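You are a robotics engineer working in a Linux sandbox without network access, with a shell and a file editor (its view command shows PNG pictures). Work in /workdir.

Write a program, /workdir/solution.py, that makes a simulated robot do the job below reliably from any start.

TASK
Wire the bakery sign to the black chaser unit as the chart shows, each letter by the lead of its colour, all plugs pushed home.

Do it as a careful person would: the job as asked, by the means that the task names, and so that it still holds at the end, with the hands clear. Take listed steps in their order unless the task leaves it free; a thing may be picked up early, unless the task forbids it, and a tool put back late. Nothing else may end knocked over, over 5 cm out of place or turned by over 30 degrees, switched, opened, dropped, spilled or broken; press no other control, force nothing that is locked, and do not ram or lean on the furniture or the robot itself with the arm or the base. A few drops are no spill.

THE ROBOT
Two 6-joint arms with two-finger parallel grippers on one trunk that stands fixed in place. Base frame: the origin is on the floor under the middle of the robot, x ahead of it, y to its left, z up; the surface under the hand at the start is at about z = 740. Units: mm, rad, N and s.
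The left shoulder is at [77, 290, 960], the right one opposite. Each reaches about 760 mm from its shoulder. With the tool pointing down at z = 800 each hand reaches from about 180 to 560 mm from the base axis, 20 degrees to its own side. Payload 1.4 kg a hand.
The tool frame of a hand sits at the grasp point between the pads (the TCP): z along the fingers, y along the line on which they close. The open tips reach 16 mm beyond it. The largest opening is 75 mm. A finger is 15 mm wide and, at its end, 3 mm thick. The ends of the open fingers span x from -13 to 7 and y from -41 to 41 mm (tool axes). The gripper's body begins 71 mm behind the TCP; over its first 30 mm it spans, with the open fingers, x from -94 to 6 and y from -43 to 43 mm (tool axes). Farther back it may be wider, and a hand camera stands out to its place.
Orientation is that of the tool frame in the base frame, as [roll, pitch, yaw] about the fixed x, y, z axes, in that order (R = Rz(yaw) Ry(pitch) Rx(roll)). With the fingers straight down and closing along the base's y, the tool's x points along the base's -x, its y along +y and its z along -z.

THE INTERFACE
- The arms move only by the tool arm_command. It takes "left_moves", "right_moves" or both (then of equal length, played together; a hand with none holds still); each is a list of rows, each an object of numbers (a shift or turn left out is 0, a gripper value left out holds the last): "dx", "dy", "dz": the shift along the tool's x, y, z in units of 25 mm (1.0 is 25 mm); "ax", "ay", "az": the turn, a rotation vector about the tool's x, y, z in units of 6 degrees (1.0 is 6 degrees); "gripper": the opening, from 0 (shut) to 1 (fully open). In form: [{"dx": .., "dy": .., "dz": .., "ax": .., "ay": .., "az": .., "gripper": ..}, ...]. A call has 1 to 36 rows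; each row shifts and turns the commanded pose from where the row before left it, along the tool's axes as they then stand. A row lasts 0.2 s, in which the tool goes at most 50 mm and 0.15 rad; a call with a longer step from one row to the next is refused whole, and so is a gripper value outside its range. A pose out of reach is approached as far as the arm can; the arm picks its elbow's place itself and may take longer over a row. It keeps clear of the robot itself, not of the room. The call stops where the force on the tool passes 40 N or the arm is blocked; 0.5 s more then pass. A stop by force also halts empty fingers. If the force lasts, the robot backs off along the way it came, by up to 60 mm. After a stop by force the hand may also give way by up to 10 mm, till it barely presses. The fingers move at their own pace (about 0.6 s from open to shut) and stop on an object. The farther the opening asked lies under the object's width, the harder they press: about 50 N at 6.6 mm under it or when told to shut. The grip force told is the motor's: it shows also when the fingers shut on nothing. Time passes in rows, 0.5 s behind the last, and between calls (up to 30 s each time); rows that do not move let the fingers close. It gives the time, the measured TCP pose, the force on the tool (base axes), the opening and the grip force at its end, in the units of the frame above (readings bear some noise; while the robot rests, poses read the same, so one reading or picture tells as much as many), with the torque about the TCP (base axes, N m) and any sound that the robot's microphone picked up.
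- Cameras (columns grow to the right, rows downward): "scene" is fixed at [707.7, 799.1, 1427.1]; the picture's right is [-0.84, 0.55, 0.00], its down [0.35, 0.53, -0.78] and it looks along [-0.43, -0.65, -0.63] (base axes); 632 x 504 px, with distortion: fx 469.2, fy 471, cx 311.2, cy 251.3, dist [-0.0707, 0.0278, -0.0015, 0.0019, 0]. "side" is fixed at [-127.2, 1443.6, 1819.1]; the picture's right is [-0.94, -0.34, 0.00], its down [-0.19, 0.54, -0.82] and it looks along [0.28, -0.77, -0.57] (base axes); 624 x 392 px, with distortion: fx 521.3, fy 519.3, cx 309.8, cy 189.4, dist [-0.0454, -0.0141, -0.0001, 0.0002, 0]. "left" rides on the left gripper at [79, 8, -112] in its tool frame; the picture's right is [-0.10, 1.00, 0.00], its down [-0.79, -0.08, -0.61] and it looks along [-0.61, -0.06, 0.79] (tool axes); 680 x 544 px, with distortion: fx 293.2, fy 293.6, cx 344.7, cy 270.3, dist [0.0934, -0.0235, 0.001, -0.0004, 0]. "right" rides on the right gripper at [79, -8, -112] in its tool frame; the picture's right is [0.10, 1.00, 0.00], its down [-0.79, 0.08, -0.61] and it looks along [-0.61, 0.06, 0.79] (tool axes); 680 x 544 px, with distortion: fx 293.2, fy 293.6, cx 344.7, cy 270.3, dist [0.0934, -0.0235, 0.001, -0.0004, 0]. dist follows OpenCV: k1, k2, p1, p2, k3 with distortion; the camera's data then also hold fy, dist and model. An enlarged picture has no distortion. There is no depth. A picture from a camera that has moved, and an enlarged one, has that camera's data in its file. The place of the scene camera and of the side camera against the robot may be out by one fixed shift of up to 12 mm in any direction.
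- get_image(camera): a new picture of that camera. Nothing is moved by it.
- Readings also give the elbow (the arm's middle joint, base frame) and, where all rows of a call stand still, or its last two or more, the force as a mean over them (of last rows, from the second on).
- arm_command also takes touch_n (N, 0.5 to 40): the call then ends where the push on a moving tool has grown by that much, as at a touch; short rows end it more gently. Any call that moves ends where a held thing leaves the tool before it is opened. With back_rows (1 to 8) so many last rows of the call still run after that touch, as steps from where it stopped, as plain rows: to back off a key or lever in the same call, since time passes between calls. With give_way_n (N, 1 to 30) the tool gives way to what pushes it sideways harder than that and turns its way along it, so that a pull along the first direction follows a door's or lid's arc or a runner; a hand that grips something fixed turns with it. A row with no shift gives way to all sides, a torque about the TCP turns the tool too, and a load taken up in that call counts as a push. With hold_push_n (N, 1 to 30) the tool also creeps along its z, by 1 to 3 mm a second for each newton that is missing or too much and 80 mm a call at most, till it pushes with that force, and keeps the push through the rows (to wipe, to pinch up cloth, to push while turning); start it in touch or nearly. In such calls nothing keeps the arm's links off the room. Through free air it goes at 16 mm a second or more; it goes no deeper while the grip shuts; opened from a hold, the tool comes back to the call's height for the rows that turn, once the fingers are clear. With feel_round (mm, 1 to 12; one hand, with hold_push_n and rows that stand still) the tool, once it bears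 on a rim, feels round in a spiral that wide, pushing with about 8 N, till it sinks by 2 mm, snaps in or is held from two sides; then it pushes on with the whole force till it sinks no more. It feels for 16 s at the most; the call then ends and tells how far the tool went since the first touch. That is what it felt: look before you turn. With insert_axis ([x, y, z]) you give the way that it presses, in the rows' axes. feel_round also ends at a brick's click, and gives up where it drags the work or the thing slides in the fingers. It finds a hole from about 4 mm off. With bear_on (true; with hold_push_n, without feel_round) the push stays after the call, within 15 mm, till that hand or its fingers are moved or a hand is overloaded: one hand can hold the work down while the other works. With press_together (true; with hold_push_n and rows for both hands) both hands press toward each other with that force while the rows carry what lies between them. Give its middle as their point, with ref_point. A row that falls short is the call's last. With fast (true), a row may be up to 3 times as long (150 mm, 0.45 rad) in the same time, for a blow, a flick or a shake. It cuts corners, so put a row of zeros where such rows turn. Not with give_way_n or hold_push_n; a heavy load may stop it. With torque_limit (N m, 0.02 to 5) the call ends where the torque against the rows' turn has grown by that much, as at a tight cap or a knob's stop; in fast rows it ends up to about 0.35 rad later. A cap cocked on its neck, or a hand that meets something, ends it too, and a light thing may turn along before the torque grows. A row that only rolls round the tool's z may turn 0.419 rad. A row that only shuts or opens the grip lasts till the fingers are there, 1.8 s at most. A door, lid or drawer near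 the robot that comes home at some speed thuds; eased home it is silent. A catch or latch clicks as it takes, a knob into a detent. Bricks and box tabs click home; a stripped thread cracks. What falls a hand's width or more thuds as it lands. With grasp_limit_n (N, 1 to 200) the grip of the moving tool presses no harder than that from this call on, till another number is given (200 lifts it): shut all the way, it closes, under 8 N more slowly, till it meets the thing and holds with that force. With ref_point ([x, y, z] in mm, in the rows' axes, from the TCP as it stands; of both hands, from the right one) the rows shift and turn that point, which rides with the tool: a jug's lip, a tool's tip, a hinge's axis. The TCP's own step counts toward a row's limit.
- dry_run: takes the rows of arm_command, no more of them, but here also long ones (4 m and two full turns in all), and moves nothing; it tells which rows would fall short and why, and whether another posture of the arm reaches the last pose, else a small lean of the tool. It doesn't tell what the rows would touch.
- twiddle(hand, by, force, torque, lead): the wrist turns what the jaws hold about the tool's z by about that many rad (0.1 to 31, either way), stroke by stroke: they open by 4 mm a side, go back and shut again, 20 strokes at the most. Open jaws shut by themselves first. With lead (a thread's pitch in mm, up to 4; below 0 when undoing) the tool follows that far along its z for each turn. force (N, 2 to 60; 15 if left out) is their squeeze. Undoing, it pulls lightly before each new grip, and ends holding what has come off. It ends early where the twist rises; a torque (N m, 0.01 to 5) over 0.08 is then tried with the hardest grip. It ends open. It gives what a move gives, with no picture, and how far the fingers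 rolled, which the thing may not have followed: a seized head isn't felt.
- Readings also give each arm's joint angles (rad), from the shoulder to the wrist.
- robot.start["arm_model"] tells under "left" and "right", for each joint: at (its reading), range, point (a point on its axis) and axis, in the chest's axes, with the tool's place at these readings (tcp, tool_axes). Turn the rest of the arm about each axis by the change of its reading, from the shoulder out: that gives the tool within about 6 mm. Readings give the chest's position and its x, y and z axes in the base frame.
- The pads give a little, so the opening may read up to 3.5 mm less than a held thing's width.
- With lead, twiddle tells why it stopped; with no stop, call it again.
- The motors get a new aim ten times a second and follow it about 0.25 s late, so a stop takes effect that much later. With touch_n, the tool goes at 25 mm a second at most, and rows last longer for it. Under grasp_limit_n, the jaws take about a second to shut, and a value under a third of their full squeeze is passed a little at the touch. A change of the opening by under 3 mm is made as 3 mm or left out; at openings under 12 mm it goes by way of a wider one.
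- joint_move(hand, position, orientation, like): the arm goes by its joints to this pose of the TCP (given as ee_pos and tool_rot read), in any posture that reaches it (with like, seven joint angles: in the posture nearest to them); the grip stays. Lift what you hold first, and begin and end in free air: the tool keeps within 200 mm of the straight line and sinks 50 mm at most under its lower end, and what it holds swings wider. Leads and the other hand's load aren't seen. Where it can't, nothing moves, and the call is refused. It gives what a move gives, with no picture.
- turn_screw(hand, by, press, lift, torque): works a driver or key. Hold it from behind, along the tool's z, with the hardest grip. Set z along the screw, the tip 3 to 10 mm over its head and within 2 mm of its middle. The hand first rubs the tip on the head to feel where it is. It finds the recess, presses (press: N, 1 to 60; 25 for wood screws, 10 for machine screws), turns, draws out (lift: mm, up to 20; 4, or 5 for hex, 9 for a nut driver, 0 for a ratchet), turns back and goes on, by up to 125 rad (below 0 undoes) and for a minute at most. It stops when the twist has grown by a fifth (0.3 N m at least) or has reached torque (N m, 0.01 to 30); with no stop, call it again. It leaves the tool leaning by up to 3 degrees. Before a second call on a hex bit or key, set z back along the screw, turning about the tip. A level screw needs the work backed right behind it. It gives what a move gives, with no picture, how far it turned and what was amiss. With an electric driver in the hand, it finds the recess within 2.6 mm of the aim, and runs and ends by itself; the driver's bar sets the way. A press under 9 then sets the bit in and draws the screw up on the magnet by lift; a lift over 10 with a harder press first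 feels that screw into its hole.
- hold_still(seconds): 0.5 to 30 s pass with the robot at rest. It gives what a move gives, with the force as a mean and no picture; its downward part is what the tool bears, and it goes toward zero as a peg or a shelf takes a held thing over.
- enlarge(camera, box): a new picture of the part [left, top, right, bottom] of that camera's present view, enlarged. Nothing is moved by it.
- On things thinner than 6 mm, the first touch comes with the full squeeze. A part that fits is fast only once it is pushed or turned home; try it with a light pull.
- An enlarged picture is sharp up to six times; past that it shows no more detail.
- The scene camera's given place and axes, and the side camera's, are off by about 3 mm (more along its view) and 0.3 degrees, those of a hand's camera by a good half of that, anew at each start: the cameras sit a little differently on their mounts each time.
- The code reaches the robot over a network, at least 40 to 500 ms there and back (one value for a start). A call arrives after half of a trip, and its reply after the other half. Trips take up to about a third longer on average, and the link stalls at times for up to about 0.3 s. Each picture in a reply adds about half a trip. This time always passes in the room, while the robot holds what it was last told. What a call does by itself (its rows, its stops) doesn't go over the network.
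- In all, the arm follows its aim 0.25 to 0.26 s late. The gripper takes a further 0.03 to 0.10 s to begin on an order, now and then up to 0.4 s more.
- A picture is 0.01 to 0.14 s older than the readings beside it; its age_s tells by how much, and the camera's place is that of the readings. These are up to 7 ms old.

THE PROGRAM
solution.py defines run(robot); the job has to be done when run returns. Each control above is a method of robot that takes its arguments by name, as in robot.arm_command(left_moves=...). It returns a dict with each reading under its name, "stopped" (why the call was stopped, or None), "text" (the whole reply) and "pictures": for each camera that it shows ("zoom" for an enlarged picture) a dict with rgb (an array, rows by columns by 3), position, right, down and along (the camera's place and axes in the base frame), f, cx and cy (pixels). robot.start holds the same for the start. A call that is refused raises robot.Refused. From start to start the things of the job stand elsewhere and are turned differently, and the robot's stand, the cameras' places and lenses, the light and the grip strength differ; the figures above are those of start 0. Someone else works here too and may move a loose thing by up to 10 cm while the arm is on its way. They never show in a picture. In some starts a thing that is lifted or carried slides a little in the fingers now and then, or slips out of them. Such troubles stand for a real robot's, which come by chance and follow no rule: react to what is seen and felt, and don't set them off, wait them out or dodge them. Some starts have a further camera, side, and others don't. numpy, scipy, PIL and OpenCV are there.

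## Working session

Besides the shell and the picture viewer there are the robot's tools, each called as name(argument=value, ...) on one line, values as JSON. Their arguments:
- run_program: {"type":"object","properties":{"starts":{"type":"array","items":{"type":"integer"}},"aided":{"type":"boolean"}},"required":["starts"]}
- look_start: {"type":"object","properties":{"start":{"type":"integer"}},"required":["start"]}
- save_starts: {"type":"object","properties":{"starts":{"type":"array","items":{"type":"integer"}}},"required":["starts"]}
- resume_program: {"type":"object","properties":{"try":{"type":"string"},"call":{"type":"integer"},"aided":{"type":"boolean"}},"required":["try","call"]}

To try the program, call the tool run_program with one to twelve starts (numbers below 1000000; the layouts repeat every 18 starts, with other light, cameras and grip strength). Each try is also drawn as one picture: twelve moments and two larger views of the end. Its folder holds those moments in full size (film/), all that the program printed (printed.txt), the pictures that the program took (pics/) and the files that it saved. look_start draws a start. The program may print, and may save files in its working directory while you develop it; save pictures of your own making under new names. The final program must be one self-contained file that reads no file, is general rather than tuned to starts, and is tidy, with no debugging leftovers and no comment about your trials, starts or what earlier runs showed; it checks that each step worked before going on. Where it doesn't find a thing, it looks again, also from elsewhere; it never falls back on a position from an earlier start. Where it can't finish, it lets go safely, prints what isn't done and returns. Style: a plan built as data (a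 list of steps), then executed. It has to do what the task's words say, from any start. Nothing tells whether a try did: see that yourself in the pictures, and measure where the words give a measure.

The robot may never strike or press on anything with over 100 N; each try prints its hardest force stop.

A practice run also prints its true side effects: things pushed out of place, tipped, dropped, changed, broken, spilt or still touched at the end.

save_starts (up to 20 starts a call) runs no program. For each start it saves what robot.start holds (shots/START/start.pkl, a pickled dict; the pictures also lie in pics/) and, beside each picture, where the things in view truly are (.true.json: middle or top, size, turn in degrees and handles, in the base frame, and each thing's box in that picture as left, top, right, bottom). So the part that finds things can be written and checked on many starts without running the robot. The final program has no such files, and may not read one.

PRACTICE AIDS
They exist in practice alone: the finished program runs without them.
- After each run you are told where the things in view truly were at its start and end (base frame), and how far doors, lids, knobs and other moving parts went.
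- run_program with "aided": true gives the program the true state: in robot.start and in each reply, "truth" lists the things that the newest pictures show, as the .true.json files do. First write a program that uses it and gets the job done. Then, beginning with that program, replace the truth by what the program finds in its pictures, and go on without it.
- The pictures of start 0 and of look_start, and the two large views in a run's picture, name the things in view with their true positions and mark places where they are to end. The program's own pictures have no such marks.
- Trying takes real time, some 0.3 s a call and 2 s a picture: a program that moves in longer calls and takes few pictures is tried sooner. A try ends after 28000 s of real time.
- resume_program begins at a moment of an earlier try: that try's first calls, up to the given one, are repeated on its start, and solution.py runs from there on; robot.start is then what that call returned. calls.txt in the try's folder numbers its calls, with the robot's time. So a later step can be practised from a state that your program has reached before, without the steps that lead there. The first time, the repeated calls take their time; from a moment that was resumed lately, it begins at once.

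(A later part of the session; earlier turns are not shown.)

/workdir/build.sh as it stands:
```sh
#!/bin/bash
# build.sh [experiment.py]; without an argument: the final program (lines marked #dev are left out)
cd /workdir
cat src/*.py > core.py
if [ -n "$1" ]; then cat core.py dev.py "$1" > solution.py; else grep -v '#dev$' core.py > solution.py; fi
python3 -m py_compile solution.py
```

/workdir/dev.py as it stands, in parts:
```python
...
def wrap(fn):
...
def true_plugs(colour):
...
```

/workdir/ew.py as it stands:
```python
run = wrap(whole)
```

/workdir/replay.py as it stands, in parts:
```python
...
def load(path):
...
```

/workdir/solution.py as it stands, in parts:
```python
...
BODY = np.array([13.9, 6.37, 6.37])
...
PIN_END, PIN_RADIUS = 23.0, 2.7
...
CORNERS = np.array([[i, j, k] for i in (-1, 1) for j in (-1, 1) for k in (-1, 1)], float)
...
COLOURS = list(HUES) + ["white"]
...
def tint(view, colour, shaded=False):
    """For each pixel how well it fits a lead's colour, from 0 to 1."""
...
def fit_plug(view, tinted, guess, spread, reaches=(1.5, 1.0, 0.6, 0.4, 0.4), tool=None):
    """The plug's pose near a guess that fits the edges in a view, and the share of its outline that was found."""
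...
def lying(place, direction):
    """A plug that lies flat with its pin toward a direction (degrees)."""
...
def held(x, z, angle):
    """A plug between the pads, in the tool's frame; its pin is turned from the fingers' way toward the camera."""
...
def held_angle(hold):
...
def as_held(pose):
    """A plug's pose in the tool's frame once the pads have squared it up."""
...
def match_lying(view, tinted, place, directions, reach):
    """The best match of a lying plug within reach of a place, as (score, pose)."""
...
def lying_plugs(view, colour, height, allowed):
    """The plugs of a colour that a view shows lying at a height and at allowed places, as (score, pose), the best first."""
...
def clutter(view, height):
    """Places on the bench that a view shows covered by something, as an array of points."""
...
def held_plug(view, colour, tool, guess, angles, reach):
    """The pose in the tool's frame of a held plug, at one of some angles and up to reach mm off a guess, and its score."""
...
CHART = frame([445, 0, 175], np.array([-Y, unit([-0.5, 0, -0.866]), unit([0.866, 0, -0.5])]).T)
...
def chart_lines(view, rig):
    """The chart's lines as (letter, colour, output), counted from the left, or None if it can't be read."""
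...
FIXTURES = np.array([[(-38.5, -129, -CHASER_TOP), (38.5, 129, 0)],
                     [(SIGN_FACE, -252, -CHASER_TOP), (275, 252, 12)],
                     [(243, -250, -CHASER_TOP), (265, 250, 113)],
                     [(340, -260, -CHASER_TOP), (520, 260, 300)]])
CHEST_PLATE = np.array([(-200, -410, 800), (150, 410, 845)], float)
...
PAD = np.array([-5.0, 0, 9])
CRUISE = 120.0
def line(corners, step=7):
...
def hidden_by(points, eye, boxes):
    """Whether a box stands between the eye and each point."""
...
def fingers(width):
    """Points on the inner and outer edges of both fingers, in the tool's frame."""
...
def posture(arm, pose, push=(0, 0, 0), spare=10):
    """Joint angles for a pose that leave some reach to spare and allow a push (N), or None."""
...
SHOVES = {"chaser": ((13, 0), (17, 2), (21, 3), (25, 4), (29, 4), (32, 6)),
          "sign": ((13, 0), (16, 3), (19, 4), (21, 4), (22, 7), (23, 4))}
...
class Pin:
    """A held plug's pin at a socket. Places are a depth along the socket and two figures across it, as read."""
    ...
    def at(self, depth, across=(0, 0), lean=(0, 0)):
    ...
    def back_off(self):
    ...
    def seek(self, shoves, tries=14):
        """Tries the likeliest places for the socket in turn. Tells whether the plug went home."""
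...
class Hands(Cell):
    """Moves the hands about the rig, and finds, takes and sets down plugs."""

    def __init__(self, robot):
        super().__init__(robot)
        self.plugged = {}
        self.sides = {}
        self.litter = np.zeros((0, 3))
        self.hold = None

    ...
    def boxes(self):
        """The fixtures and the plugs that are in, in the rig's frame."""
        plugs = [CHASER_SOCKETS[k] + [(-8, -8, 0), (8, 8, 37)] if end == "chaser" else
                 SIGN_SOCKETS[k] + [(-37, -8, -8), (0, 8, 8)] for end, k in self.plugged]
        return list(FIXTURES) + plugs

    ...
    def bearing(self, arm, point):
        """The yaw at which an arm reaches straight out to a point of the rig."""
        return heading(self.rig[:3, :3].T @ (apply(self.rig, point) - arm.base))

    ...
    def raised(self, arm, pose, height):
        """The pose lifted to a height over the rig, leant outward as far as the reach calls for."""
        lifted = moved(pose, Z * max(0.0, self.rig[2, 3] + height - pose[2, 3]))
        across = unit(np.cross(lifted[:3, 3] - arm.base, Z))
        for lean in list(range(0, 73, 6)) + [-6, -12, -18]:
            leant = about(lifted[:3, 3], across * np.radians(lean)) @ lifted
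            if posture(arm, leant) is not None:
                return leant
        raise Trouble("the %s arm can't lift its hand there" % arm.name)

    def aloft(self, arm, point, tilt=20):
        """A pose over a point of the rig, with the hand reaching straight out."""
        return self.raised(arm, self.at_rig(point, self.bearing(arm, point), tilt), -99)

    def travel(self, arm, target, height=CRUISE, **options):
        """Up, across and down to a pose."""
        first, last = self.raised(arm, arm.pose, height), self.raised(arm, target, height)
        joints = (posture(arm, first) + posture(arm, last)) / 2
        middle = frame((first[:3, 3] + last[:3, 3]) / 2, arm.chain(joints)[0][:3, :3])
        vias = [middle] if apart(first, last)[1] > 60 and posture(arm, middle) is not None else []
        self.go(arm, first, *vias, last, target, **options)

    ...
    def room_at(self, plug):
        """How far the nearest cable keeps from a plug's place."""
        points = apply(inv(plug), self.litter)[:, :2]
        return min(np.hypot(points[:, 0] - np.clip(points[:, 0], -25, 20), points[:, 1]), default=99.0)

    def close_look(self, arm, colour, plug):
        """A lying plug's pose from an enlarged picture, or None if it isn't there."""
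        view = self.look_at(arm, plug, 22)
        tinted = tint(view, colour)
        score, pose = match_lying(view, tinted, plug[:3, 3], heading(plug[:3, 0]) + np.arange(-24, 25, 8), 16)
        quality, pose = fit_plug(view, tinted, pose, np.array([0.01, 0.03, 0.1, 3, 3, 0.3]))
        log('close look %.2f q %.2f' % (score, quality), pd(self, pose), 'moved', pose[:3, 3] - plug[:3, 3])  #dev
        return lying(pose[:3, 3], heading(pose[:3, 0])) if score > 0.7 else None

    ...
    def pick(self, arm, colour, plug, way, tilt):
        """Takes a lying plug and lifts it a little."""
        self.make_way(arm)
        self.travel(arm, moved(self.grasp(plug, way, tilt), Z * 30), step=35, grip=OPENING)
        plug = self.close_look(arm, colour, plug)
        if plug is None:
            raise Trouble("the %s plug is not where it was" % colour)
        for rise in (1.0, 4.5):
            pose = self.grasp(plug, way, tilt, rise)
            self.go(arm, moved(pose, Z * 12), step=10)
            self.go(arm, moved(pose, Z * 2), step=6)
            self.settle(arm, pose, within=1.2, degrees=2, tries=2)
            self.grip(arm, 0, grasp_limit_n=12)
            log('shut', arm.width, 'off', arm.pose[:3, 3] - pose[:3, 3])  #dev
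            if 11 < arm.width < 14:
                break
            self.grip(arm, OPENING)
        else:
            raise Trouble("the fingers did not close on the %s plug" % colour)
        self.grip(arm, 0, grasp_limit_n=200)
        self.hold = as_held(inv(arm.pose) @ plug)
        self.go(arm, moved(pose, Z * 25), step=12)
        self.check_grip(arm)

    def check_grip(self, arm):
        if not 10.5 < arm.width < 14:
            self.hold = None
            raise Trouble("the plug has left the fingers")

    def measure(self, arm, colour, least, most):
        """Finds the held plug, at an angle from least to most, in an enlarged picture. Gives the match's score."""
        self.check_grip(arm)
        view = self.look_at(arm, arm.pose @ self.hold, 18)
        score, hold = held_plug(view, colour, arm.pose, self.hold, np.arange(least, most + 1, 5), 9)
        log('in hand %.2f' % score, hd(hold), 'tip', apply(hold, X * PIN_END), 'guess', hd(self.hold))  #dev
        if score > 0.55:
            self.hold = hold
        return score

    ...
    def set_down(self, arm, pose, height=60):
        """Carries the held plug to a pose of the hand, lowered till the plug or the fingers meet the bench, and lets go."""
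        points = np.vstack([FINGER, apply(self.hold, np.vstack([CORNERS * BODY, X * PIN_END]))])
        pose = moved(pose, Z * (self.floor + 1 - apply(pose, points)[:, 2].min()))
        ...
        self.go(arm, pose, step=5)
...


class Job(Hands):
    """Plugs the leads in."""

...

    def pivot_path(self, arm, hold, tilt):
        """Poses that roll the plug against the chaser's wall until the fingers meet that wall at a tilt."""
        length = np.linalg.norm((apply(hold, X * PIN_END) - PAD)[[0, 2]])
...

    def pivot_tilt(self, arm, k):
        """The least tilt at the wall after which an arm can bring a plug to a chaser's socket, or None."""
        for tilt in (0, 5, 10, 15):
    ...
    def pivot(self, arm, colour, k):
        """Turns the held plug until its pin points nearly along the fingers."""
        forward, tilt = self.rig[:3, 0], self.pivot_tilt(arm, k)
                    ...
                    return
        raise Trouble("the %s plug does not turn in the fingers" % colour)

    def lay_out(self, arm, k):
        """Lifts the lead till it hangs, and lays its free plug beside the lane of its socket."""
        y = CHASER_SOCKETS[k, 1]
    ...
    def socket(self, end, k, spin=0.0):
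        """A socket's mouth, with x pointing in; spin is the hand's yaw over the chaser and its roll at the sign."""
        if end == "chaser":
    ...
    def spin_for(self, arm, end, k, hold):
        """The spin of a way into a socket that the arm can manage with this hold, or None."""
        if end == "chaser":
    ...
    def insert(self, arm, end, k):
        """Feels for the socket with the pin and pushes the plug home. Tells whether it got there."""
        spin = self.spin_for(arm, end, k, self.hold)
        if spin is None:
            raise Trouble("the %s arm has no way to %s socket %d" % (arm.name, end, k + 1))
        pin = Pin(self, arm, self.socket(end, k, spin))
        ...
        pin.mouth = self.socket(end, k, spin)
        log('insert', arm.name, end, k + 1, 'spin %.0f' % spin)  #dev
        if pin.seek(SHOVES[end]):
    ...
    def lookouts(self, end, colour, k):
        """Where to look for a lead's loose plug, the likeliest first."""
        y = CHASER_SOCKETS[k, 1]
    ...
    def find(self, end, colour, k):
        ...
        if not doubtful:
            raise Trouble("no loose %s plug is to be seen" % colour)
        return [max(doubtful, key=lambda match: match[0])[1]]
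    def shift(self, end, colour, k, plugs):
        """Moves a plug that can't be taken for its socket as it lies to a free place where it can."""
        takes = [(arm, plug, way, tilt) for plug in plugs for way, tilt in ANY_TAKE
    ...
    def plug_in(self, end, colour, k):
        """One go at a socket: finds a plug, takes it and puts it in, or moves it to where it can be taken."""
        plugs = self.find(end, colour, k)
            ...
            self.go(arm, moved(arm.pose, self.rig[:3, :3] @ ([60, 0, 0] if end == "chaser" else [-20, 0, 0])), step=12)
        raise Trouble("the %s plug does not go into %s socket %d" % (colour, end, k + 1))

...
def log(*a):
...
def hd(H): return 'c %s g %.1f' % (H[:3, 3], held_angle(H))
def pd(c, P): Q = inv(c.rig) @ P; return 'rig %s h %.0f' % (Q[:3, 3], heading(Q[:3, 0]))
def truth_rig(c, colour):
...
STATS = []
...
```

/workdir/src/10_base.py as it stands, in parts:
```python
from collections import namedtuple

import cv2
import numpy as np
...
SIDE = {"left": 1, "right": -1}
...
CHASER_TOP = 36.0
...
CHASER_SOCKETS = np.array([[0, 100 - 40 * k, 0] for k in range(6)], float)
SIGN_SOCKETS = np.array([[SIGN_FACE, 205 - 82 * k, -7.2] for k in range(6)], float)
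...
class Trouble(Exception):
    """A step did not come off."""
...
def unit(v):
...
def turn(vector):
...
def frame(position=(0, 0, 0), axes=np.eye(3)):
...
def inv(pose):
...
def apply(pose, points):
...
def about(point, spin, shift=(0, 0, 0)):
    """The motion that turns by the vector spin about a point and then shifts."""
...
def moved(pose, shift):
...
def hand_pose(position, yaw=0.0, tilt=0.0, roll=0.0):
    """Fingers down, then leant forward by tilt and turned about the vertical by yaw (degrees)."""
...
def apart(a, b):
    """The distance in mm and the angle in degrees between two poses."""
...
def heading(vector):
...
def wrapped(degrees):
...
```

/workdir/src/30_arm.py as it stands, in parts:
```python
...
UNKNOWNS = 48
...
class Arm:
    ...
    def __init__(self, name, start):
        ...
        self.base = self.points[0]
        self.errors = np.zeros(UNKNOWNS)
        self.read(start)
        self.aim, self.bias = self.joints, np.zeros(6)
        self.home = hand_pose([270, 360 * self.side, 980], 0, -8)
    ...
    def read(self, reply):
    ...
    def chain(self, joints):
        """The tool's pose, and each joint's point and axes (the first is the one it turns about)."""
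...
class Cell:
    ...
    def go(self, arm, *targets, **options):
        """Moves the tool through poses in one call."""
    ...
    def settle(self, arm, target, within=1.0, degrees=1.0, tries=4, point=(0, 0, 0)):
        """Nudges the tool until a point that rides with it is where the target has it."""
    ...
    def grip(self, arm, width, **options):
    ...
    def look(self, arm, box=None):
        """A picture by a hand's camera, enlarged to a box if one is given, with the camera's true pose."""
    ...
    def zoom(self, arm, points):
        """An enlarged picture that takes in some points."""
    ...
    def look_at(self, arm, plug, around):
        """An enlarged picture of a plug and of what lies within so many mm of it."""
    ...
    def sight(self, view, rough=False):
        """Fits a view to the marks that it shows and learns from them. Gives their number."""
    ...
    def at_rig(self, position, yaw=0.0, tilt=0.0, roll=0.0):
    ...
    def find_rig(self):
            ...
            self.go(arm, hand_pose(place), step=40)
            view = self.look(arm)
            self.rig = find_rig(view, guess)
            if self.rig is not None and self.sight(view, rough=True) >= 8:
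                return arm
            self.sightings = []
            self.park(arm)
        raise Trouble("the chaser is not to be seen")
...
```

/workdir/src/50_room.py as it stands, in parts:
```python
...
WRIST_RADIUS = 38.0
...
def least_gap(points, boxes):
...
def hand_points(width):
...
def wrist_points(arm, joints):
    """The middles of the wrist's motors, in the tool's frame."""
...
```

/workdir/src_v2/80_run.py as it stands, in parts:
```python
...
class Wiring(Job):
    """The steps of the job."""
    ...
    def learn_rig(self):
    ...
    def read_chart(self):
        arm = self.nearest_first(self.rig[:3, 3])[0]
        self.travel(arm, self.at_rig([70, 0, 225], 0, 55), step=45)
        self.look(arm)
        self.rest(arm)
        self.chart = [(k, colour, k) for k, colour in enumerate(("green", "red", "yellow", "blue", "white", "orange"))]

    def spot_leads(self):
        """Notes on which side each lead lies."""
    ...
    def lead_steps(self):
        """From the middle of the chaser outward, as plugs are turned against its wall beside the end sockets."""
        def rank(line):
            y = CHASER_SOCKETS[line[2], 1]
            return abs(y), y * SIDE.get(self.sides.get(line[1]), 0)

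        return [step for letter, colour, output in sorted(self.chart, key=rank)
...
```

```bash
cd /workdir && cat > src/60_job.py <<'E'


# ---------------------------------------------------------------- handling the leads

# A way of taking a lying plug: its pin toward the camera (way -1) or away from it (way 1), the hand's tilt and roll,
# how far behind the plug's middle the pads come, and how far they are open.
Take = namedtuple("Take", "way tilt roll back opening")
TAKES = {"chaser": [Take(-1, tilt, 0, 10.5, opening) for opening in (30, 24)
                    for tilt in (-10, -5, -15, -20, 0, -25, -30, 5)],
         "sign": [Take(1, tilt, roll, 4.6, opening) for opening in (30, 24)
                  for roll in (0, -8, 8, -15, 15) for tilt in (22, 26, 30, 18)]}
ANY_TAKE = [Take(way, tilt, roll, back, opening) for back, opening in ((5, 26), (12, 22), (23, 18), (37, 16))
            for roll in (0, -15, 15) for tilt in (15, 30, 0, 45, -15, -30) for way in (1, -1)]
WALL = FIXTURES[0, 1, 0]
PIVOT_SITE = 112.0
PIVOT_REST = 22.0


class Hands(Cell):
    """Moves the hands about the rig, and finds, takes and sets down plugs."""

    def __init__(self, robot):
        super().__init__(robot)
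        self.plugged = {}
        self.sides = {}
        self.litter = np.zeros((0, 3))
        self.hold = None
        self.widths = (0, 0)

    @property
    def floor(self):
        return self.rig[2, 3] - CHASER_TOP

    def local(self, points):
        return apply(inv(self.rig), points)

    def boxes(self):
        """The fixtures and the plugs that are in, in the rig's frame."""
        plugs = [CHASER_SOCKETS[k] + [(-8, -8, 0), (8, 8, 37)] if end == "chaser" else
                 SIGN_SOCKETS[k] + [(-37, -8, -8), (0, 8, 8)] for end, k in self.plugged]
        return np.array(list(FIXTURES) + plugs)

    def gap(self, pose, points):
        """How far points that ride with a pose keep from the rig."""
        return least_gap(apply(inv(self.rig) @ pose, points), self.boxes())

    def fits(self, arm, pose, width=13, push=(0, 0, 0), gap=1.5):
        if self.gap(pose, hand_points(width)) < gap:
            return False
        joints = posture(arm, pose, push)
        return joints is not None and self.gap(pose, wrist_points(arm, joints)) > WRIST_RADIUS + gap

    def in_sight(self, eye, points):
        return ~hidden_by(self.local(points), self.local(eye), self.boxes() + [[-2], [2]]) \
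            & ~hidden_by(points, eye, [CHEST_PLATE + [[-6], [6]]])

    def bearing(self, arm, point):
        """The yaw at which an arm reaches straight out to a point of the rig."""
        return heading(self.rig[:3, :3].T @ (apply(self.rig, point) - arm.base))

    def nearest_first(self, point):
        return sorted(self.arms.values(), key=lambda arm: np.linalg.norm(point - arm.base))

    def raised(self, arm, pose, height):
        """The pose lifted to a height over the rig, leant outward as far as the reach calls for."""
        lifted = moved(pose, Z * max(0.0, self.rig[2, 3] + height - pose[2, 3]))
        across = unit(np.cross(lifted[:3, 3] - arm.base, Z))
        for lean in list(range(0, 73, 6)) + [-6, -12, -18]:
            leant = about(lifted[:3, 3], across * np.radians(lean)) @ lifted
            if posture(arm, leant) is not None:
                return leant
        raise Trouble("the %s arm can't lift its hand there" % arm.name)

    def aloft(self, arm, point, tilt=20):
        """A pose over a point of the rig, with the hand reaching straight out."""
        return self.raised(arm, self.at_rig(point, self.bearing(arm, point), tilt), -99)

    def travel(self, arm, target, height=CRUISE, **options):
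        """Up, across and down to a pose."""
        first, last = self.raised(arm, arm.pose, height), self.raised(arm, target, height)
        joints = (posture(arm, first) + posture(arm, last)) / 2
        middle = frame((first[:3, 3] + last[:3, 3]) / 2, arm.chain(joints)[0][:3, :3])
        vias = [middle] if apart(first, last)[1] > 60 and posture(arm, middle) is not None else []
        self.go(arm, first, *vias, last, target, **options)

    def rest(self, arm):
        if apart(arm.pose, arm.home)[0] > 20:
            self.travel(arm, arm.home, step=45, grip=75)

    def make_way(self, arm):
        for other in self.arms.values():
            if other is not arm:
                self.rest(other)

    # ------------------------------------------------------------ finding a plug

    def look_from(self, arm, pose):
        if apart(arm.pose, pose)[0] > 20:
            self.make_way(arm)
            self.travel(arm, pose, step=45, grip=75)
        view = self.look(arm)
        self.sight(view)
        return view

    def likely_plugs(self, view, colour):
        return lying_plugs(view, colour, self.floor + BODY[2], lambda points: self.in_sight(view.pose[:3, 3], points))

    def survey(self, arm, pose, colour, wanted):
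        """The loose plugs of a colour that a hand's camera shows from a pose, of those that are wanted."""
        view = self.look_from(arm, pose)
        litter = clutter(view, self.floor + 2)
        self.litter = litter[self.in_sight(view.pose[:3, 3], litter)]
        found = [(score, plug) for score, plug in self.likely_plugs(view, colour)
                 if score > 0.45 and wanted(plug) and self.in_sight(view.pose[:3, 3], plug[:3, 3])]
        log('survey', arm.name, colour, [('%.2f' % s, pd(self, p)) for s, p in found], truth_rig(self, colour))  #dev
        for score, plug in found[:4]:
            plug = plug if score > 0.9 else self.close_look(arm, colour, plug, 0.8)
            if plug is not None:
                yield plug

    def lookout(self, arm, x, y):
        point = np.array([x, y, 150])
        return self.raised(arm, self.at_rig(point, self.bearing(arm, point) / 3), 0)

    def room_at(self, plug):
        """How far the nearest cable keeps from a plug's place."""
        points = apply(inv(plug), self.litter)[:, :2]
        return np.hypot(points[:, 0] - np.clip(points[:, 0], -25, 20), points[:, 1]).min(initial=99.0)

    def close_look(self, arm, colour, plug, least):
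        """A lying plug's pose from an enlarged picture, or None if it isn't there."""
        view = self.look_at(arm, plug, 22)
        tinted = tint(view, colour)
        score, pose = match_lying(view, tinted, plug[:3, 3], heading(plug[:3, 0]) + np.arange(0, 360, 10), 16)
        quality, pose = fit_plug(view, tinted, pose, np.array([0.01, 0.03, 0.1, 3, 3, 0.3]))
        log('close look %.2f q %.2f' % (score, quality), pd(self, pose), 'moved', pose[:3, 3] - plug[:3, 3])  #dev
        return lying(pose[:3, 3], heading(pose[:3, 0])) if score > least else None

    # ------------------------------------------------------------ taking a plug and setting it down

    def grasp(self, plug, take, rise=1.0):
        """The hand's pose for a lying plug, with the fingertips so far above the bench."""
        middle, axis = plug[:3, 3], plug[:3, 0]
        rolled = about(middle, axis * np.radians(take.roll))
        pose = rolled @ hand_pose(middle, heading(take.way * axis), take.tilt)
        lowest = apply(pose, fingers(take.opening))[:, 2].min()
        pose = moved(pose, rolled[:3, 2] * (self.floor + rise - lowest) / rolled[2, 2])
        return moved(pose, -axis * ((apply(pose, PAD) - middle) @ axis + take.back))

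    def can_take(self, arm, plug, take):
        pose = self.grasp(plug, take)
        above = moved(pose, Z * 30)
        return not hidden_by(apply(plug, X * PIN_END), apply(above, arm.eye[:3, 3]), [CHEST_PLATE + [[-10], [10]]]) \
            and self.fits(arm, pose, take.opening) and posture(arm, above) is not None

    def roomy(self, plug, takes):
        """The takes for which a hand has room at a lying plug; those that leave little come last."""
        gaps = np.array([self.gap(self.grasp(plug, take), hand_points(take.opening)) for take in takes])
        return [takes[i] for i in np.argsort(-np.minimum(gaps, 5), kind="stable") if gaps[i] > 1.5]

    def pick(self, arm, colour, plug, take):
        """Takes a lying plug and lifts it a little."""
        self.make_way(arm)
        self.travel(arm, moved(self.grasp(plug, take), Z * 30), step=35, grip=take.opening)
        seen = self.close_look(arm, colour, plug, 0.65)
        if seen is None or apart(seen, plug)[1] > 35:
            raise Trouble("the %s plug is not where it was" % colour)
        by_body = take.back < BODY[0]
        self.widths = (10.5, 14) if by_body else (2, 14)
        for rise in (1.0, 4.5):
            pose = self.grasp(seen, take, rise) @ frame(-Y * arm.middle)
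            self.go(arm, moved(pose, Z * 12), step=10)
            self.go(arm, moved(pose, Z * 2), step=6)
            self.settle(arm, pose, within=1.2, degrees=2, tries=2)
            self.grip(arm, 0, grasp_limit_n=12)
            log('shut', arm.width, 'off', arm.pose[:3, 3] - pose[:3, 3])  #dev
            if self.widths[0] + 0.5 < arm.width < self.widths[1]:
                break
            self.grip(arm, take.opening)
        else:
            raise Trouble("the fingers did not close on the %s plug" % colour)
        if by_body:
            self.grip(arm, 0, grasp_limit_n=200)
        self.hold = as_held(inv(arm.pose) @ seen)
        self.go(arm, moved(pose, Z * 25), step=12)
        self.check_grip(arm)

    def check_grip(self, arm):
        if not self.widths[0] < arm.width < self.widths[1]:
            self.hold = None
            raise Trouble("the plug has left the fingers")

    def measure(self, arm, colour, least, most):
        """Finds the held plug, at an angle from least to most, in an enlarged picture. Gives the match's score."""
        self.check_grip(arm)
        view = self.look_at(arm, arm.pose @ self.hold, 18)
        score, hold = held_plug(view, colour, arm.pose, self.hold, np.arange(least, most + 1, 5), 9)
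        log('in hand %.2f' % score, hd(hold), 'tip', apply(hold, X * PIN_END), 'guess', hd(self.hold))  #dev
        if score > 0.55:
            self.hold = hold
        if score > 0.75:
            arm.middle += 0.5 * (hold[1, 3] - arm.middle)
        return score

    def let_go(self, arm):
        self.grip(arm, 24)
        self.hold = None
        self.go(arm, moved(arm.pose, Z * 45), step=12)

    def set_down(self, arm, pose, height=50):
        """Carries the held plug to a pose of the hand, lowered till the plug or the fingers meet the bench, and lets go."""
        points = np.vstack([fingers(24), apply(self.hold, np.vstack([CORNERS * BODY, X * PIN_END]))])
        pose = moved(pose, Z * (self.floor + 1 - apply(pose, points)[:, 2].min()))
        self.travel(arm, moved(pose, Z * 12), height, step=20)
        self.go(arm, pose, step=5)
        self.let_go(arm)


class Job(Hands):
    """Plugs the leads in."""

    # ------------------------------------------------------------ turning a plug in the fingers

    def pivot_path(self, arm, hold, tilt):
        """Poses that roll the plug against the chaser's wall until the fingers meet that wall at a tilt."""
        length = np.linalg.norm((apply(hold, X * PIN_END) - PAD)[[0, 2]])
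        first = np.clip(held_angle(hold) - 55, tilt, 32)
        poses = []
        for share in np.linspace(0, 1, 5):
            slope = np.radians(np.interp(share, (0, 1), (min(90 - held_angle(hold) + first, 60), 78)))
            height = np.interp(share, (0, 1), (5 - CHASER_TOP, 3 - length)) + length * np.sin(slope)
            point = [WALL + 2 + length * np.cos(slope), PIVOT_SITE * arm.side, height]
            poses.append(self.at_rig(point, 0, np.interp(share, (0, 1), (first, tilt))) @ frame(-PAD))
        return poses

    def pivot_tilt(self, arm, k):
        """The least tilt at the wall after which an arm can bring a plug to a chaser's socket, or None."""
        for tilt in (0, 5, 10, 15):
            path = self.pivot_path(arm, held(5.5, 12, 80), tilt)
            if posture(arm, path[0]) is not None and posture(arm, moved(path[-1], 12 * self.rig[:3, 0])) is not None:
                if all(self.spin_for(arm, "chaser", k, held(-4, 20, tilt + PIVOT_REST + off)) is not None for off in (-3, 3)):
                    return tilt
        return None

    def pivot(self, arm, colour, k):
        """Turns the held plug until its pin points nearly along the fingers."""
        forward, tilt = self.rig[:3, 0], self.pivot_tilt(arm, k)
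        x, y, _ = self.local(arm.pose[:3, 3])
        start = moved(self.pivot_path(arm, self.hold, tilt)[0], 25 * forward + 15 * Z)
        self.go(arm, self.raised(arm, arm.pose, CRUISE), self.aloft(arm, np.array([min(x, 30), y, 250])), step=25)
        self.check_grip(arm)
        self.go(arm, self.raised(arm, start, 70), start, step=20)
        self.measure(arm, colour, held_angle(self.hold), held_angle(self.hold))
        path = self.pivot_path(arm, self.hold, tilt)
        self.go(arm, moved(path[0], 12 * forward), step=10)
        self.go(arm, moved(path[0], 2 * forward), step=5)
        for _ in range(2):
            self.grip(arm, 0, grasp_limit_n=1)
        self.go(arm, *path, step=3, swing=0.06, push=-np.outer([0.5, 1.5, 2, 2.5, 3], forward), point=PAD)
        log('pivoted', self.local(apply(arm.pose, PAD)), arm.width)  #dev
        self.grip(arm, 0, grasp_limit_n=200)
        away = self.raised(arm, moved(path[-1], 28 * forward + 18 * Z), -99)
        self.go(arm, moved(path[-1], 12 * forward), away, step=8)
        self.hold = about(PAD, Y * np.radians(tilt + PIVOT_REST - held_angle(self.hold))) @ self.hold
        self.measure(arm, colour, 0, 90)
        if held_angle(self.hold) > 52 or self.spin_for(arm, "chaser", k, self.hold) is None:
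            raise Trouble("the %s plug does not turn in the fingers" % colour)

    def lay_out(self, arm, k):
        """Lifts the lead till it hangs, and lays its free plug beside the lane of its socket."""
        y = CHASER_SOCKETS[k, 1]
        for aside in range(130, -1, -15):
            point = np.array([60, y + np.sign(y) * aside, 290])
            if posture(arm, self.at_rig(point, self.bearing(arm, point), 40)) is not None:
                break
        top = self.aloft(arm, np.array([80, 130 * arm.side, 290]))
        self.go(arm, self.raised(arm, arm.pose, CRUISE), top, step=25)
        self.go(arm, self.aloft(arm, point), step=20)
        self.check_grip(arm)
        over = self.socket("chaser", k, self.spin_for(arm, "chaser", k, self.hold)) @ frame(X * -65) @ inv(self.hold)
        self.go(arm, self.aloft(arm, point - Z * 90), self.raised(arm, moved(over, 60 * self.rig[:3, 0]), -99), step=14)

    # ------------------------------------------------------------ plugging in

    def socket(self, end, k, spin=0.0):
        """A socket's mouth, with x pointing in; spin is the hand's yaw over the chaser and its roll at the sign."""
        if end == "chaser":
            return self.rig @ frame(CHASER_SOCKETS[k], turn(Z * np.radians(spin)) @ np.array([-Z, Y, X]).T)
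        return self.rig @ frame(SIGN_SOCKETS[k], turn(X * np.radians(spin)))

    def spin_for(self, arm, end, k, hold):
        """The spin of a way into a socket that the arm can manage with this hold, or None."""
        if end == "chaser":
            spins = self.bearing(arm, CHASER_SOCKETS[k]) + np.array([0, -15, 15, -30, 30, -45, -60]) * arm.side
        else:
            spins = np.array([0, -12, -24, 12]) * arm.side
        for spin in spins:
            mouth = self.socket(end, k, spin)
            home, outside = (mouth @ frame(X * -gap) @ inv(hold) for gap in (BODY[0], PIN_END + 20))
            if self.fits(arm, home, push=mouth[:3, 0] * SHOVES[end][3][0], gap=0.5) and self.fits(arm, outside):
                return spin
        return None

    def insert(self, arm, end, k):
        """Feels for the socket with the pin and pushes the plug home. Tells whether it got there."""
        spin = self.spin_for(arm, end, k, self.hold)
        if spin is None:
            raise Trouble("the %s arm has no way to %s socket %d" % (arm.name, end, k + 1))
        pin = Pin(self, arm, self.socket(end, k, spin))
        self.travel(arm, pin.at(-20), height=60 if end == "chaser" else 30, step=20)
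        self.sight(self.look(arm))
        pin.mouth = self.socket(end, k, spin)
        log('insert', arm.name, end, k + 1, 'spin %.0f' % spin)  #dev
        if pin.seek(SHOVES[end]):
            return True
        pin.back_off()
        return False

    # ------------------------------------------------------------ one end of a lead

    def able_arms(self, end, k):
        return [arm for arm in self.arms.values() if end == "sign" or self.pivot_tilt(arm, k) is not None]

    def option(self, end, k, plug, arms):
        """One of some arms and a way of taking a lying plug from which it can be brought to a socket, or None."""
        takes = self.roomy(plug, TAKES[end])[:12]
        for arm in (arm for arm in self.nearest_first(plug[:3, 3]) if arm in arms):
            for take in takes:
                hold = as_held(inv(self.grasp(plug, take)) @ plug)
                if self.can_take(arm, plug, take) and (end == "chaser" or self.spin_for(arm, end, k, hold) is not None):
                    return arm, take
        return None

    def lookouts(self, end, colour, k):
        """Where to look for a lead's loose plug, the likeliest first."""
        y = CHASER_SOCKETS[k, 1]
        if end == "chaser":
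            arm = self.arms[self.sides.get(colour, "left")]
            yield arm, arm.home
            places = [(x, side * arm.side) for x, side in ((30, 230), (-20, 0), (80, 380), (0, -330), (30, -200), (-90, 150))]
        else:
            places = [(x, y + np.sign(y) * side) for x, side in ((30, 110), (-10, 220), (30, -100), (-90, 0), (60, 20))]
        for x, y in places:
            arm = self.nearest_first(apply(self.rig, [x, y, 0]))[0]
            try:
                yield arm, self.lookout(arm, x, y)
            except Trouble:
                continue

    def find(self, end, colour, k):
        """The loose plugs of a lead, as they are found."""
        found = []

        def wanted(plug):
            return all(apart(plug, other)[0] > 30 for other in found) and \
                (end == "chaser" or np.linalg.norm(self.local(plug[:3, 3]) - CHASER_SOCKETS[k]) < 320)

        for arm, pose in self.lookouts(end, colour, k):
            for plug in self.survey(arm, pose, colour, wanted):
                found.append(plug)
                yield plug
                if len(found) == (2 if end == "chaser" else 1):
                    return

    def berths(self, end, k, directions):
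        """Places on the bench, clear of the rig, where a plug that is meant for a socket may lie."""
        if end == "chaser":
            spots = [(np.array([x, side * y, 0]), 180) for x in range(-40, 121, 40) for y in range(0, 401, 40) for side in (-1, 1)]
        else:
            spots = [(CHASER_SOCKETS[k] + reach * turn(Z * np.radians(angle))[:, 0], angle)
                     for reach in (135, 160, 185, 210, 235) for angle in range(-180, 180, 10)]
        for place, angle in spots:
            for direction in directions + [angle]:
                berth = self.rig @ lying(place + Z * (BODY[2] - CHASER_TOP), direction)
                if abs(wrapped(direction - angle)) < 65 and self.gap(berth, line([X * -40, X * PIN_END])) > 22:
                    yield berth

    def shift(self, end, colour, k, plugs, arms):
        """Moves a plug that can't be taken for its socket as it lies to a free place where it can."""
        for plug in plugs:
            takes = [(arm, take) for take in self.roomy(plug, ANY_TAKE)[:60] for arm in self.nearest_first(plug[:3, 3])]
            takes = list(islice((each for each in takes if self.can_take(each[0], plug, each[1])), 4))

            def cost(berth):
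                distance, angle = apart(berth, plug)
                return abs(distance - 50) / 4 + angle / 4 - min(self.room_at(berth), 25) \
                    - min(self.gap(berth, line([X * -40, X * PIN_END])), 45)

            directions = list(heading(self.rig[:3, :3].T @ plug[:3, 0]) + np.array([0, -25, 25]))
            for berth in sorted(self.berths(end, k, directions) if takes else [], key=cost)[:150]:
                arm, take = next(((arm, take) for arm, take in takes if self.can_take(arm, berth, take)), (None, None))
                if take and self.option(end, k, berth, arms):
                    log('shift', arm.name, take, 'to', pd(self, berth))  #dev
                    STATS.append('s')  #dev
                    self.pick(arm, colour, plug, take)
                    self.set_down(arm, self.grasp(berth, take))
                    return
        raise Trouble("the %s plug lies where no hand can move it" % colour)

    def plug_in(self, end, colour, k, move_first=False):
        """One go at a socket: finds a plug, takes it and puts it in, or moves it to where it can be taken."""
        arms, plugs, option = self.able_arms(end, k), [], None
        for plug in self.find(end, colour, k):
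            plugs.append(plug)
            option = self.option(end, k, plug, arms)
            if option:
                break
        if not plugs:
            raise Trouble("no loose %s plug is to be seen" % colour)
        if option is None or move_first:
            self.shift(end, colour, k, plugs[-1:] if option else sorted(plugs, key=lambda plug: plug[0, 3]), arms)
            return
        arm, take = option
        log('take', arm.name, take)  #dev
        self.pick(arm, colour, plugs[-1], take)
        if end == "chaser":
            self.pivot(arm, colour, k)
            self.lay_out(arm, k)
        for attempt in range(3):
            angle = held_angle(self.hold)
            spread = 15 if end == "chaser" or attempt else 0
            self.measure(arm, colour, angle - spread, angle + spread)
            if self.insert(arm, end, k):
                self.let_go(arm)
                self.plugged[end, k] = colour
                return
            self.go(arm, moved(arm.pose, self.rig[:3, :3] @ ([60, 0, 0] if end == "chaser" else [-20, 0, 0])), step=12)
        raise Trouble("the %s plug does not go into %s socket %d" % (colour, end, k + 1))
E
python3 - <<'E'
def sub(path, old, new):
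    s=open(path).read(); assert s.count(old)==1, (path, old); open(path,'w').write(s.replace(old,new))
sub('/workdir/src/10_base.py','from collections import namedtuple\n','from collections import namedtuple\nfrom itertools import islice\n')
sub('/workdir/src/30_arm.py','        self.errors = np.zeros(UNKNOWNS)\n','        self.errors = np.zeros(UNKNOWNS)\n        self.middle = 0.0\n')
sub('/workdir/src/80_run.py','''        arm = self.nearest_first(self.rig[:3, 3])[0]
        self.travel(arm, self.at_rig([70, 0, 225], 0, 55), step=45)
        self.look(arm)
        self.rest(arm)
        self.chart = [(k, colour, k) for k, colour in enumerate(("green", "red", "yellow", "blue", "white", "orange"))]
''','''        for place, tilt in (((70, 0, 260), 72), ((110, 60, 280), 68)):
            for arm in self.nearest_first(self.rig[:3, 3]):
                self.make_way(arm)
                self.travel(arm, self.raised(arm, self.at_rig(np.multiply(place, (1, arm.side, 1)), 0, tilt), 0), step=45)
                self.chart = chart_lines(self.zoom(arm, apply(self.rig @ CHART, CORNERS * (260, 160, 0))), self.rig)
                self.rest(arm)
                if self.chart:
                    return
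        raise Trouble("the chart can't be read")
''')
sub('/workdir/src/80_run.py','''            view = self.look(arm)
            for colour in COLOURS:
                for score, _ in lying_plugs(view, colour, self.floor + BODY[2])[:1]:
                    if score > best[colour]:
                        best[colour], self.sides[colour] = score, arm.name
''','''            view = self.look_from(arm, arm.home)
            for colour in COLOURS:
                for score, plug in self.likely_plugs(view, colour)[:1]:
                    if score > best[colour]:
                        best[colour], self.sides[colour] = score, self.nearest_first(plug[:3, 3])[0].name
''')
sub('/workdir/src/80_run.py','''            y = CHASER_SOCKETS[line[2], 1]
            return abs(y), y * SIDE.get(self.sides.get(line[1]), 0)
''','''            socket, arm = CHASER_SOCKETS[line[2]], self.arms[self.sides.get(line[1], "left")]
            return abs(socket[1]), -np.linalg.norm(apply(self.rig, socket) - arm.base)
''')
E
./build.sh ew.py && cat > a26.py <<'E'
"""options for the true near plugs of all layouts"""
import pickle, numpy as np, replay, json, time
m=replay.load('solution.py'); m.REC=type('R',(),dict(calls=[],truth=None,time=0))
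def cell(s):
    st=pickle.load(open('shots/%d/start.pkl'%s,'rb'))
    c=m.Wiring(type('R',(),dict(start=st))())
    rigs=[m.find_rig(a.first,m.frame([340,0,776])) for a in c.arms.values()]
    rigs=[r for r in rigs if r is not None]
    c.rig=m.frame(np.mean([r[:3,3] for r in rigs],0)) if rigs else None
    return c
if __name__=='__main__':
  for s in range(18):
    c=cell(s)
    if c.rig is None: print(s,'no rig'); continue
    tr={}
    for cam in ('scene','left','right'):
        t=json.load(open('shots/%d/pics/000_%s.true.json'%(s,cam))); t=t if isinstance(t,list) else t['things']
        for x in t:
            if 'plug' in x['name']: tr[x['name'].split()[0],tuple(x['centre'])]=x
    out=[]; t0=time.time()
    for k,col in enumerate(("green", "red", "yellow", "blue", "white", "orange")):
        ps=sorted([x for (cc,_),x in tr.items() if cc==col],key=lambda x:x['centre'][0])
        if not ps or ps[0]['centre'][0]>500: out.append(col[0]+'?'); continue
        p=m.lying(ps[0]['centre'],ps[0]['yaw']+270)
        arms=c.able_arms('chaser',k); o=c.option('chaser',k,p,arms)
        out.append('%s x%.0f %s'%(col[0],p[0,3],('%s%d/%s'%(o[0].name[0],o[1].tilt,c.pivot_tilt(o[0],k))) if o else 'NONE(%s)'%[a.name for a in arms]))
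    print(s,c.rig[:2,3].round(),' | '.join(out),'%.1fs'%(time.time()-t0))
E
python3 a26.py
```

```text
0 [286.  24.] g x313 r-10/0 | r x296 l-10/0 | y x193 r-20/0 | b x330 l-10/0 | w x202 l-15/0 | o? 0.7s
1 no rig
2 no rig
3 [383.  51.] g x412 r-10/0 | r x413 l-10/0 | y x292 r-10/0 | b x337 l-10/0 | w x298 l-10/0 | o? 0.6s
4 [387.  99.] g x305 r-10/10 | r x400 l-10/0 | y x323 r-10/0 | b x407 l-10/0 | w x299 l-10/0 | o? 0.9s
5 [330. -16.] g x307 r-10/0 | r x344 l-10/0 | y x275 r-10/0 | b x366 l-10/0 | w x290 l-10/0 | o? 0.6s
6 [288.  86.] g x304 r-10/0 | r x287 l-10/0 | y x318 r-10/0 | b x212 l-10/0 | w x255 l-10/0 | o? 0.7s
7 [336. -72.] g x388 r-10/0 | r x257 l-10/0 | y x280 r-10/0 | b x250 l-10/0 | w x350 l-10/0 | o? 0.6s
8 [343.  18.] g x354 r-10/0 | r x355 l-10/0 | y x244 r-10/0 | b x268 l-10/0 | w x249 l-10/0 | o? 0.6s
9 no rig
10 no rig
11 [286.  41.] g x208 r-10/0 | r x296 l-10/0 | y x322 r-10/0 | b x245 l-10/0 | w x190 l-20/0 | o? 0.7s
12 [394.  37.] g x388 r-10/0 | r x427 l-10/0 | y x321 r-10/0 | b x321 l-10/0 | w x318 l-10/0 | o? 0.6s
13 [374.  90.] g x404 r-10/5 | r x353 l-10/0 | y x346 r-10/0 | b x322 l-10/0 | w x323 l-10/0 | o? 0.7s
14 [338. 119.] g x366 r-10/10 | r x303 l-10/0 | y x243 r-10/0 | b x246 l-10/0 | w x385 l-10/0 | o? 0.9s
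15 [321. -57.] g x255 r-10/0 | r x336 l-10/0 | y x265 r-10/0 | b x343 l-10/0 | w x241 l-10/0 | o? 0.6s
16 no rig
17 [343.  81.] g x388 r-10/0 | r x346 l-10/0 | y x371 r-10/0 | b x267 l-10/0 | w x251 l-10/0 | o? 0.6s
```

```bash
cd /workdir && cat > e15.py <<'E'
def rel(c, arm, colour, tag):
    c.robot.get_image(camera='scene')
    p = arm.pose; yaw = heading(-p[:3, 0] + p[:3, 2]); R = turn(Z * np.radians(yaw))
    ts = sorted(true_plugs(colour), key=lambda t: np.linalg.norm(np.array(t['centre']) - p[:3, 3]))
    log(tag, 'tcp', c.local(p[:3, 3]), 'yaw %.0f' % yaw, [('rel', (np.array(t['centre']) - p[:3, 3]) @ R, 'rig', c.local(t['centre']), t['tilt'], t['yaw']) for t in ts if np.linalg.norm(np.array(t['centre']) - p[:3, 3]) > 45])
def exp(robot):
    c = Wiring(robot)
    c.learn_rig(); c.read_chart(); c.spot_leads(); log(c.chart, c.lead_steps())
    colour, k = 'green', 0
    arms = c.able_arms('chaser', k)
    for plug in c.find('chaser', colour, k):
        option = c.option('chaser', k, plug, arms)
        if option: break
    arm, take = option
    c.pick(arm, colour, plug, take); c.pivot(arm, colour, k)
    rel(c, arm, colour, 'pivoted')
    c.go(arm, c.raised(arm, arm.pose, CRUISE), step=25)
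    rel(c, arm, colour, 'cruise')
    for tilt in (20, 40, 55):
        c.go(arm, c.aloft(arm, np.array([20, -130, 290]), tilt), step=25); rel(c, arm, colour, 'hang %d' % tilt)
    c.robot.get_image(camera=arm.name)
    for z in (250, 210, 180, 150, 120, 90):
        c.go(arm, c.aloft(arm, np.array([20, -130, z]), 40), step=14); rel(c, arm, colour, 'down %d' % z)
    c.go(arm, c.aloft(arm, np.array([20, -130, 290]), 40), step=25)
    for y, z in ((-130, 200), (-100, 170), (-60, 130), (0, 90), (50, 70), (100, 60)):
        c.go(arm, c.aloft(arm, np.array([20, y, z]), 30), step=14); rel(c, arm, colour, 'lay %d' % z)
run = wrap(exp)
E
./build.sh e15.py
```

```text
(no output)
```

run_program(starts=[2,5], aided=true)

```text
start 2: the program ran to its end; ended at 138 s after 105 calls; force stops 0; side effects: bakery green a is still touched; picture: runs/031_start2/film.png
truly, at the start (base frame, mm): green jumper lead middle [597.0, -190.0, 743.0]; green barrel plug middle [444.0, -186.0, 746.0], turned -91.0 degrees; green barrel plug middle [751.0, -194.0, 746.0], turned -91.0 degrees; red jumper lead middle [534.0, 500.0, 743.0]; red barrel plug middle [381.0, 493.0, 746.0], turned -87.0 degrees; red barrel plug middle [687.0, 509.0, 746.0], turned -85.0 degrees; yellow jumper lead middle [485.0, -293.0, 743.0]; yellow barrel plug middle [333.0, -273.0, 746.0], turned -97.0 degrees; yellow barrel plug middle [637.0, -311.0, 746.0], turned -97.0 degrees; blue jumper lead middle [572.0, 391.0, 743.0]; blue barrel plug middle [421.0, 363.0, 746.0], turned -79.0 degrees; blue barrel plug middle [722.0, 421.0, 746.0], turned -79.0 degrees; white jumper lead middle [450.0, 461.0, 743.0]; white barrel plug middle [305.0, 412.0, 746.0], turned -75.0 degrees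; white barrel plug middle [583.0, 534.0, 747.0], turned -55.0 degrees; orange jumper lead middle [484.0, -207.0, 743.0]
truly, at the end (base frame, mm): green jumper lead middle [452.0, 156.0, 795.0]; green barrel plug middle [411.0, 198.0, 825.0], turned -36.0 degrees; green barrel plug middle [464.0, 28.0, 746.0], turned -47.0 degrees; red jumper lead middle [534.0, 500.0, 743.0]; red barrel plug middle [381.0, 493.0, 746.0], turned -87.0 degrees; red barrel plug middle [687.0, 509.0, 746.0], turned -85.0 degrees; yellow jumper lead middle [485.0, -293.0, 743.0]; yellow barrel plug middle [333.0, -273.0, 746.0], turned -97.0 degrees; yellow barrel plug middle [637.0, -311.0, 746.0], turned -97.0 degrees; blue jumper lead middle [572.0, 391.0, 743.0]; blue barrel plug middle [421.0, 363.0, 746.0], turned -79.0 degrees; blue barrel plug middle [722.0, 421.0, 746.0], turned -79.0 degrees; white jumper lead middle [450.0, 461.0, 743.0]; white barrel plug middle [305.0, 412.0, 746.0], turned -75.0 degrees; white barrel plug middle [583.0, 534.0, 747.0], turned -55.0 degrees; orange jumper lead middle [484.0, -205.0, 743.0]

start 5: the program ran to its end; ended at 125 s after 98 calls; force stops 0; side effects: bakery green a is still touched; bakery green is still touched; picture: runs/031_start5/film.png
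truly, at the start (base frame, mm): green jumper lead middle [460.0, -358.0, 743.0]; green barrel plug middle [307.0, -357.0, 746.0], turned -90.0 degrees; green barrel plug middle [613.0, -357.0, 746.0], turned -90.0 degrees; red jumper lead middle [482.0, 314.0, 744.0]; red barrel plug middle [344.0, 250.0, 746.0], turned -67.0 degrees; red barrel plug middle [621.0, 379.0, 746.0], turned -67.0 degrees; yellow jumper lead middle [428.0, -411.0, 743.0]; yellow barrel plug middle [275.0, -418.0, 746.0], turned -87.0 degrees; yellow barrel plug middle [581.0, -402.0, 746.0], turned -87.0 degrees; blue jumper lead middle [518.0, 285.0, 744.0]; blue barrel plug middle [366.0, 292.0, 747.0], turned -94.0 degrees; blue barrel plug middle [671.0, 285.0, 746.0], turned -89.0 degrees; white jumper lead middle [442.0, 307.0, 743.0]; white barrel plug middle [290.0, 317.0, 746.0], turned -94.0 degrees; white barrel plug middle [595.0, 304.0, 746.0], turned -89.0 degrees; orange jumper lead middle [408.0, -279.0, 743.0]
truly, at the end (base frame, mm): green jumper lead middle [402.0, 57.0, 793.0]; green barrel plug middle [359.0, 99.0, 822.0], turned -36.0 degrees; green barrel plug middle [418.0, -71.0, 747.0], turned -12.0 degrees; red jumper lead middle [482.0, 314.0, 744.0]; red barrel plug middle [344.0, 250.0, 746.0], turned -67.0 degrees; red barrel plug middle [621.0, 379.0, 746.0], turned -67.0 degrees; yellow jumper lead middle [428.0, -411.0, 743.0]; yellow barrel plug middle [275.0, -418.0, 746.0], turned -87.0 degrees; yellow barrel plug middle [581.0, -402.0, 746.0], turned -87.0 degrees; blue jumper lead middle [518.0, 285.0, 744.0]; blue barrel plug middle [366.0, 292.0, 747.0], turned -94.0 degrees; blue barrel plug middle [671.0, 285.0, 746.0], turned -89.0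 degrees; white jumper lead middle [442.0, 307.0, 743.0]; white barrel plug middle [290.0, 317.0, 746.0], turned -94.0 degrees; white barrel plug middle [595.0, 304.0, 746.0], turned -89.0 degrees; orange jumper lead middle [413.0, -259.0, 743.0]
```

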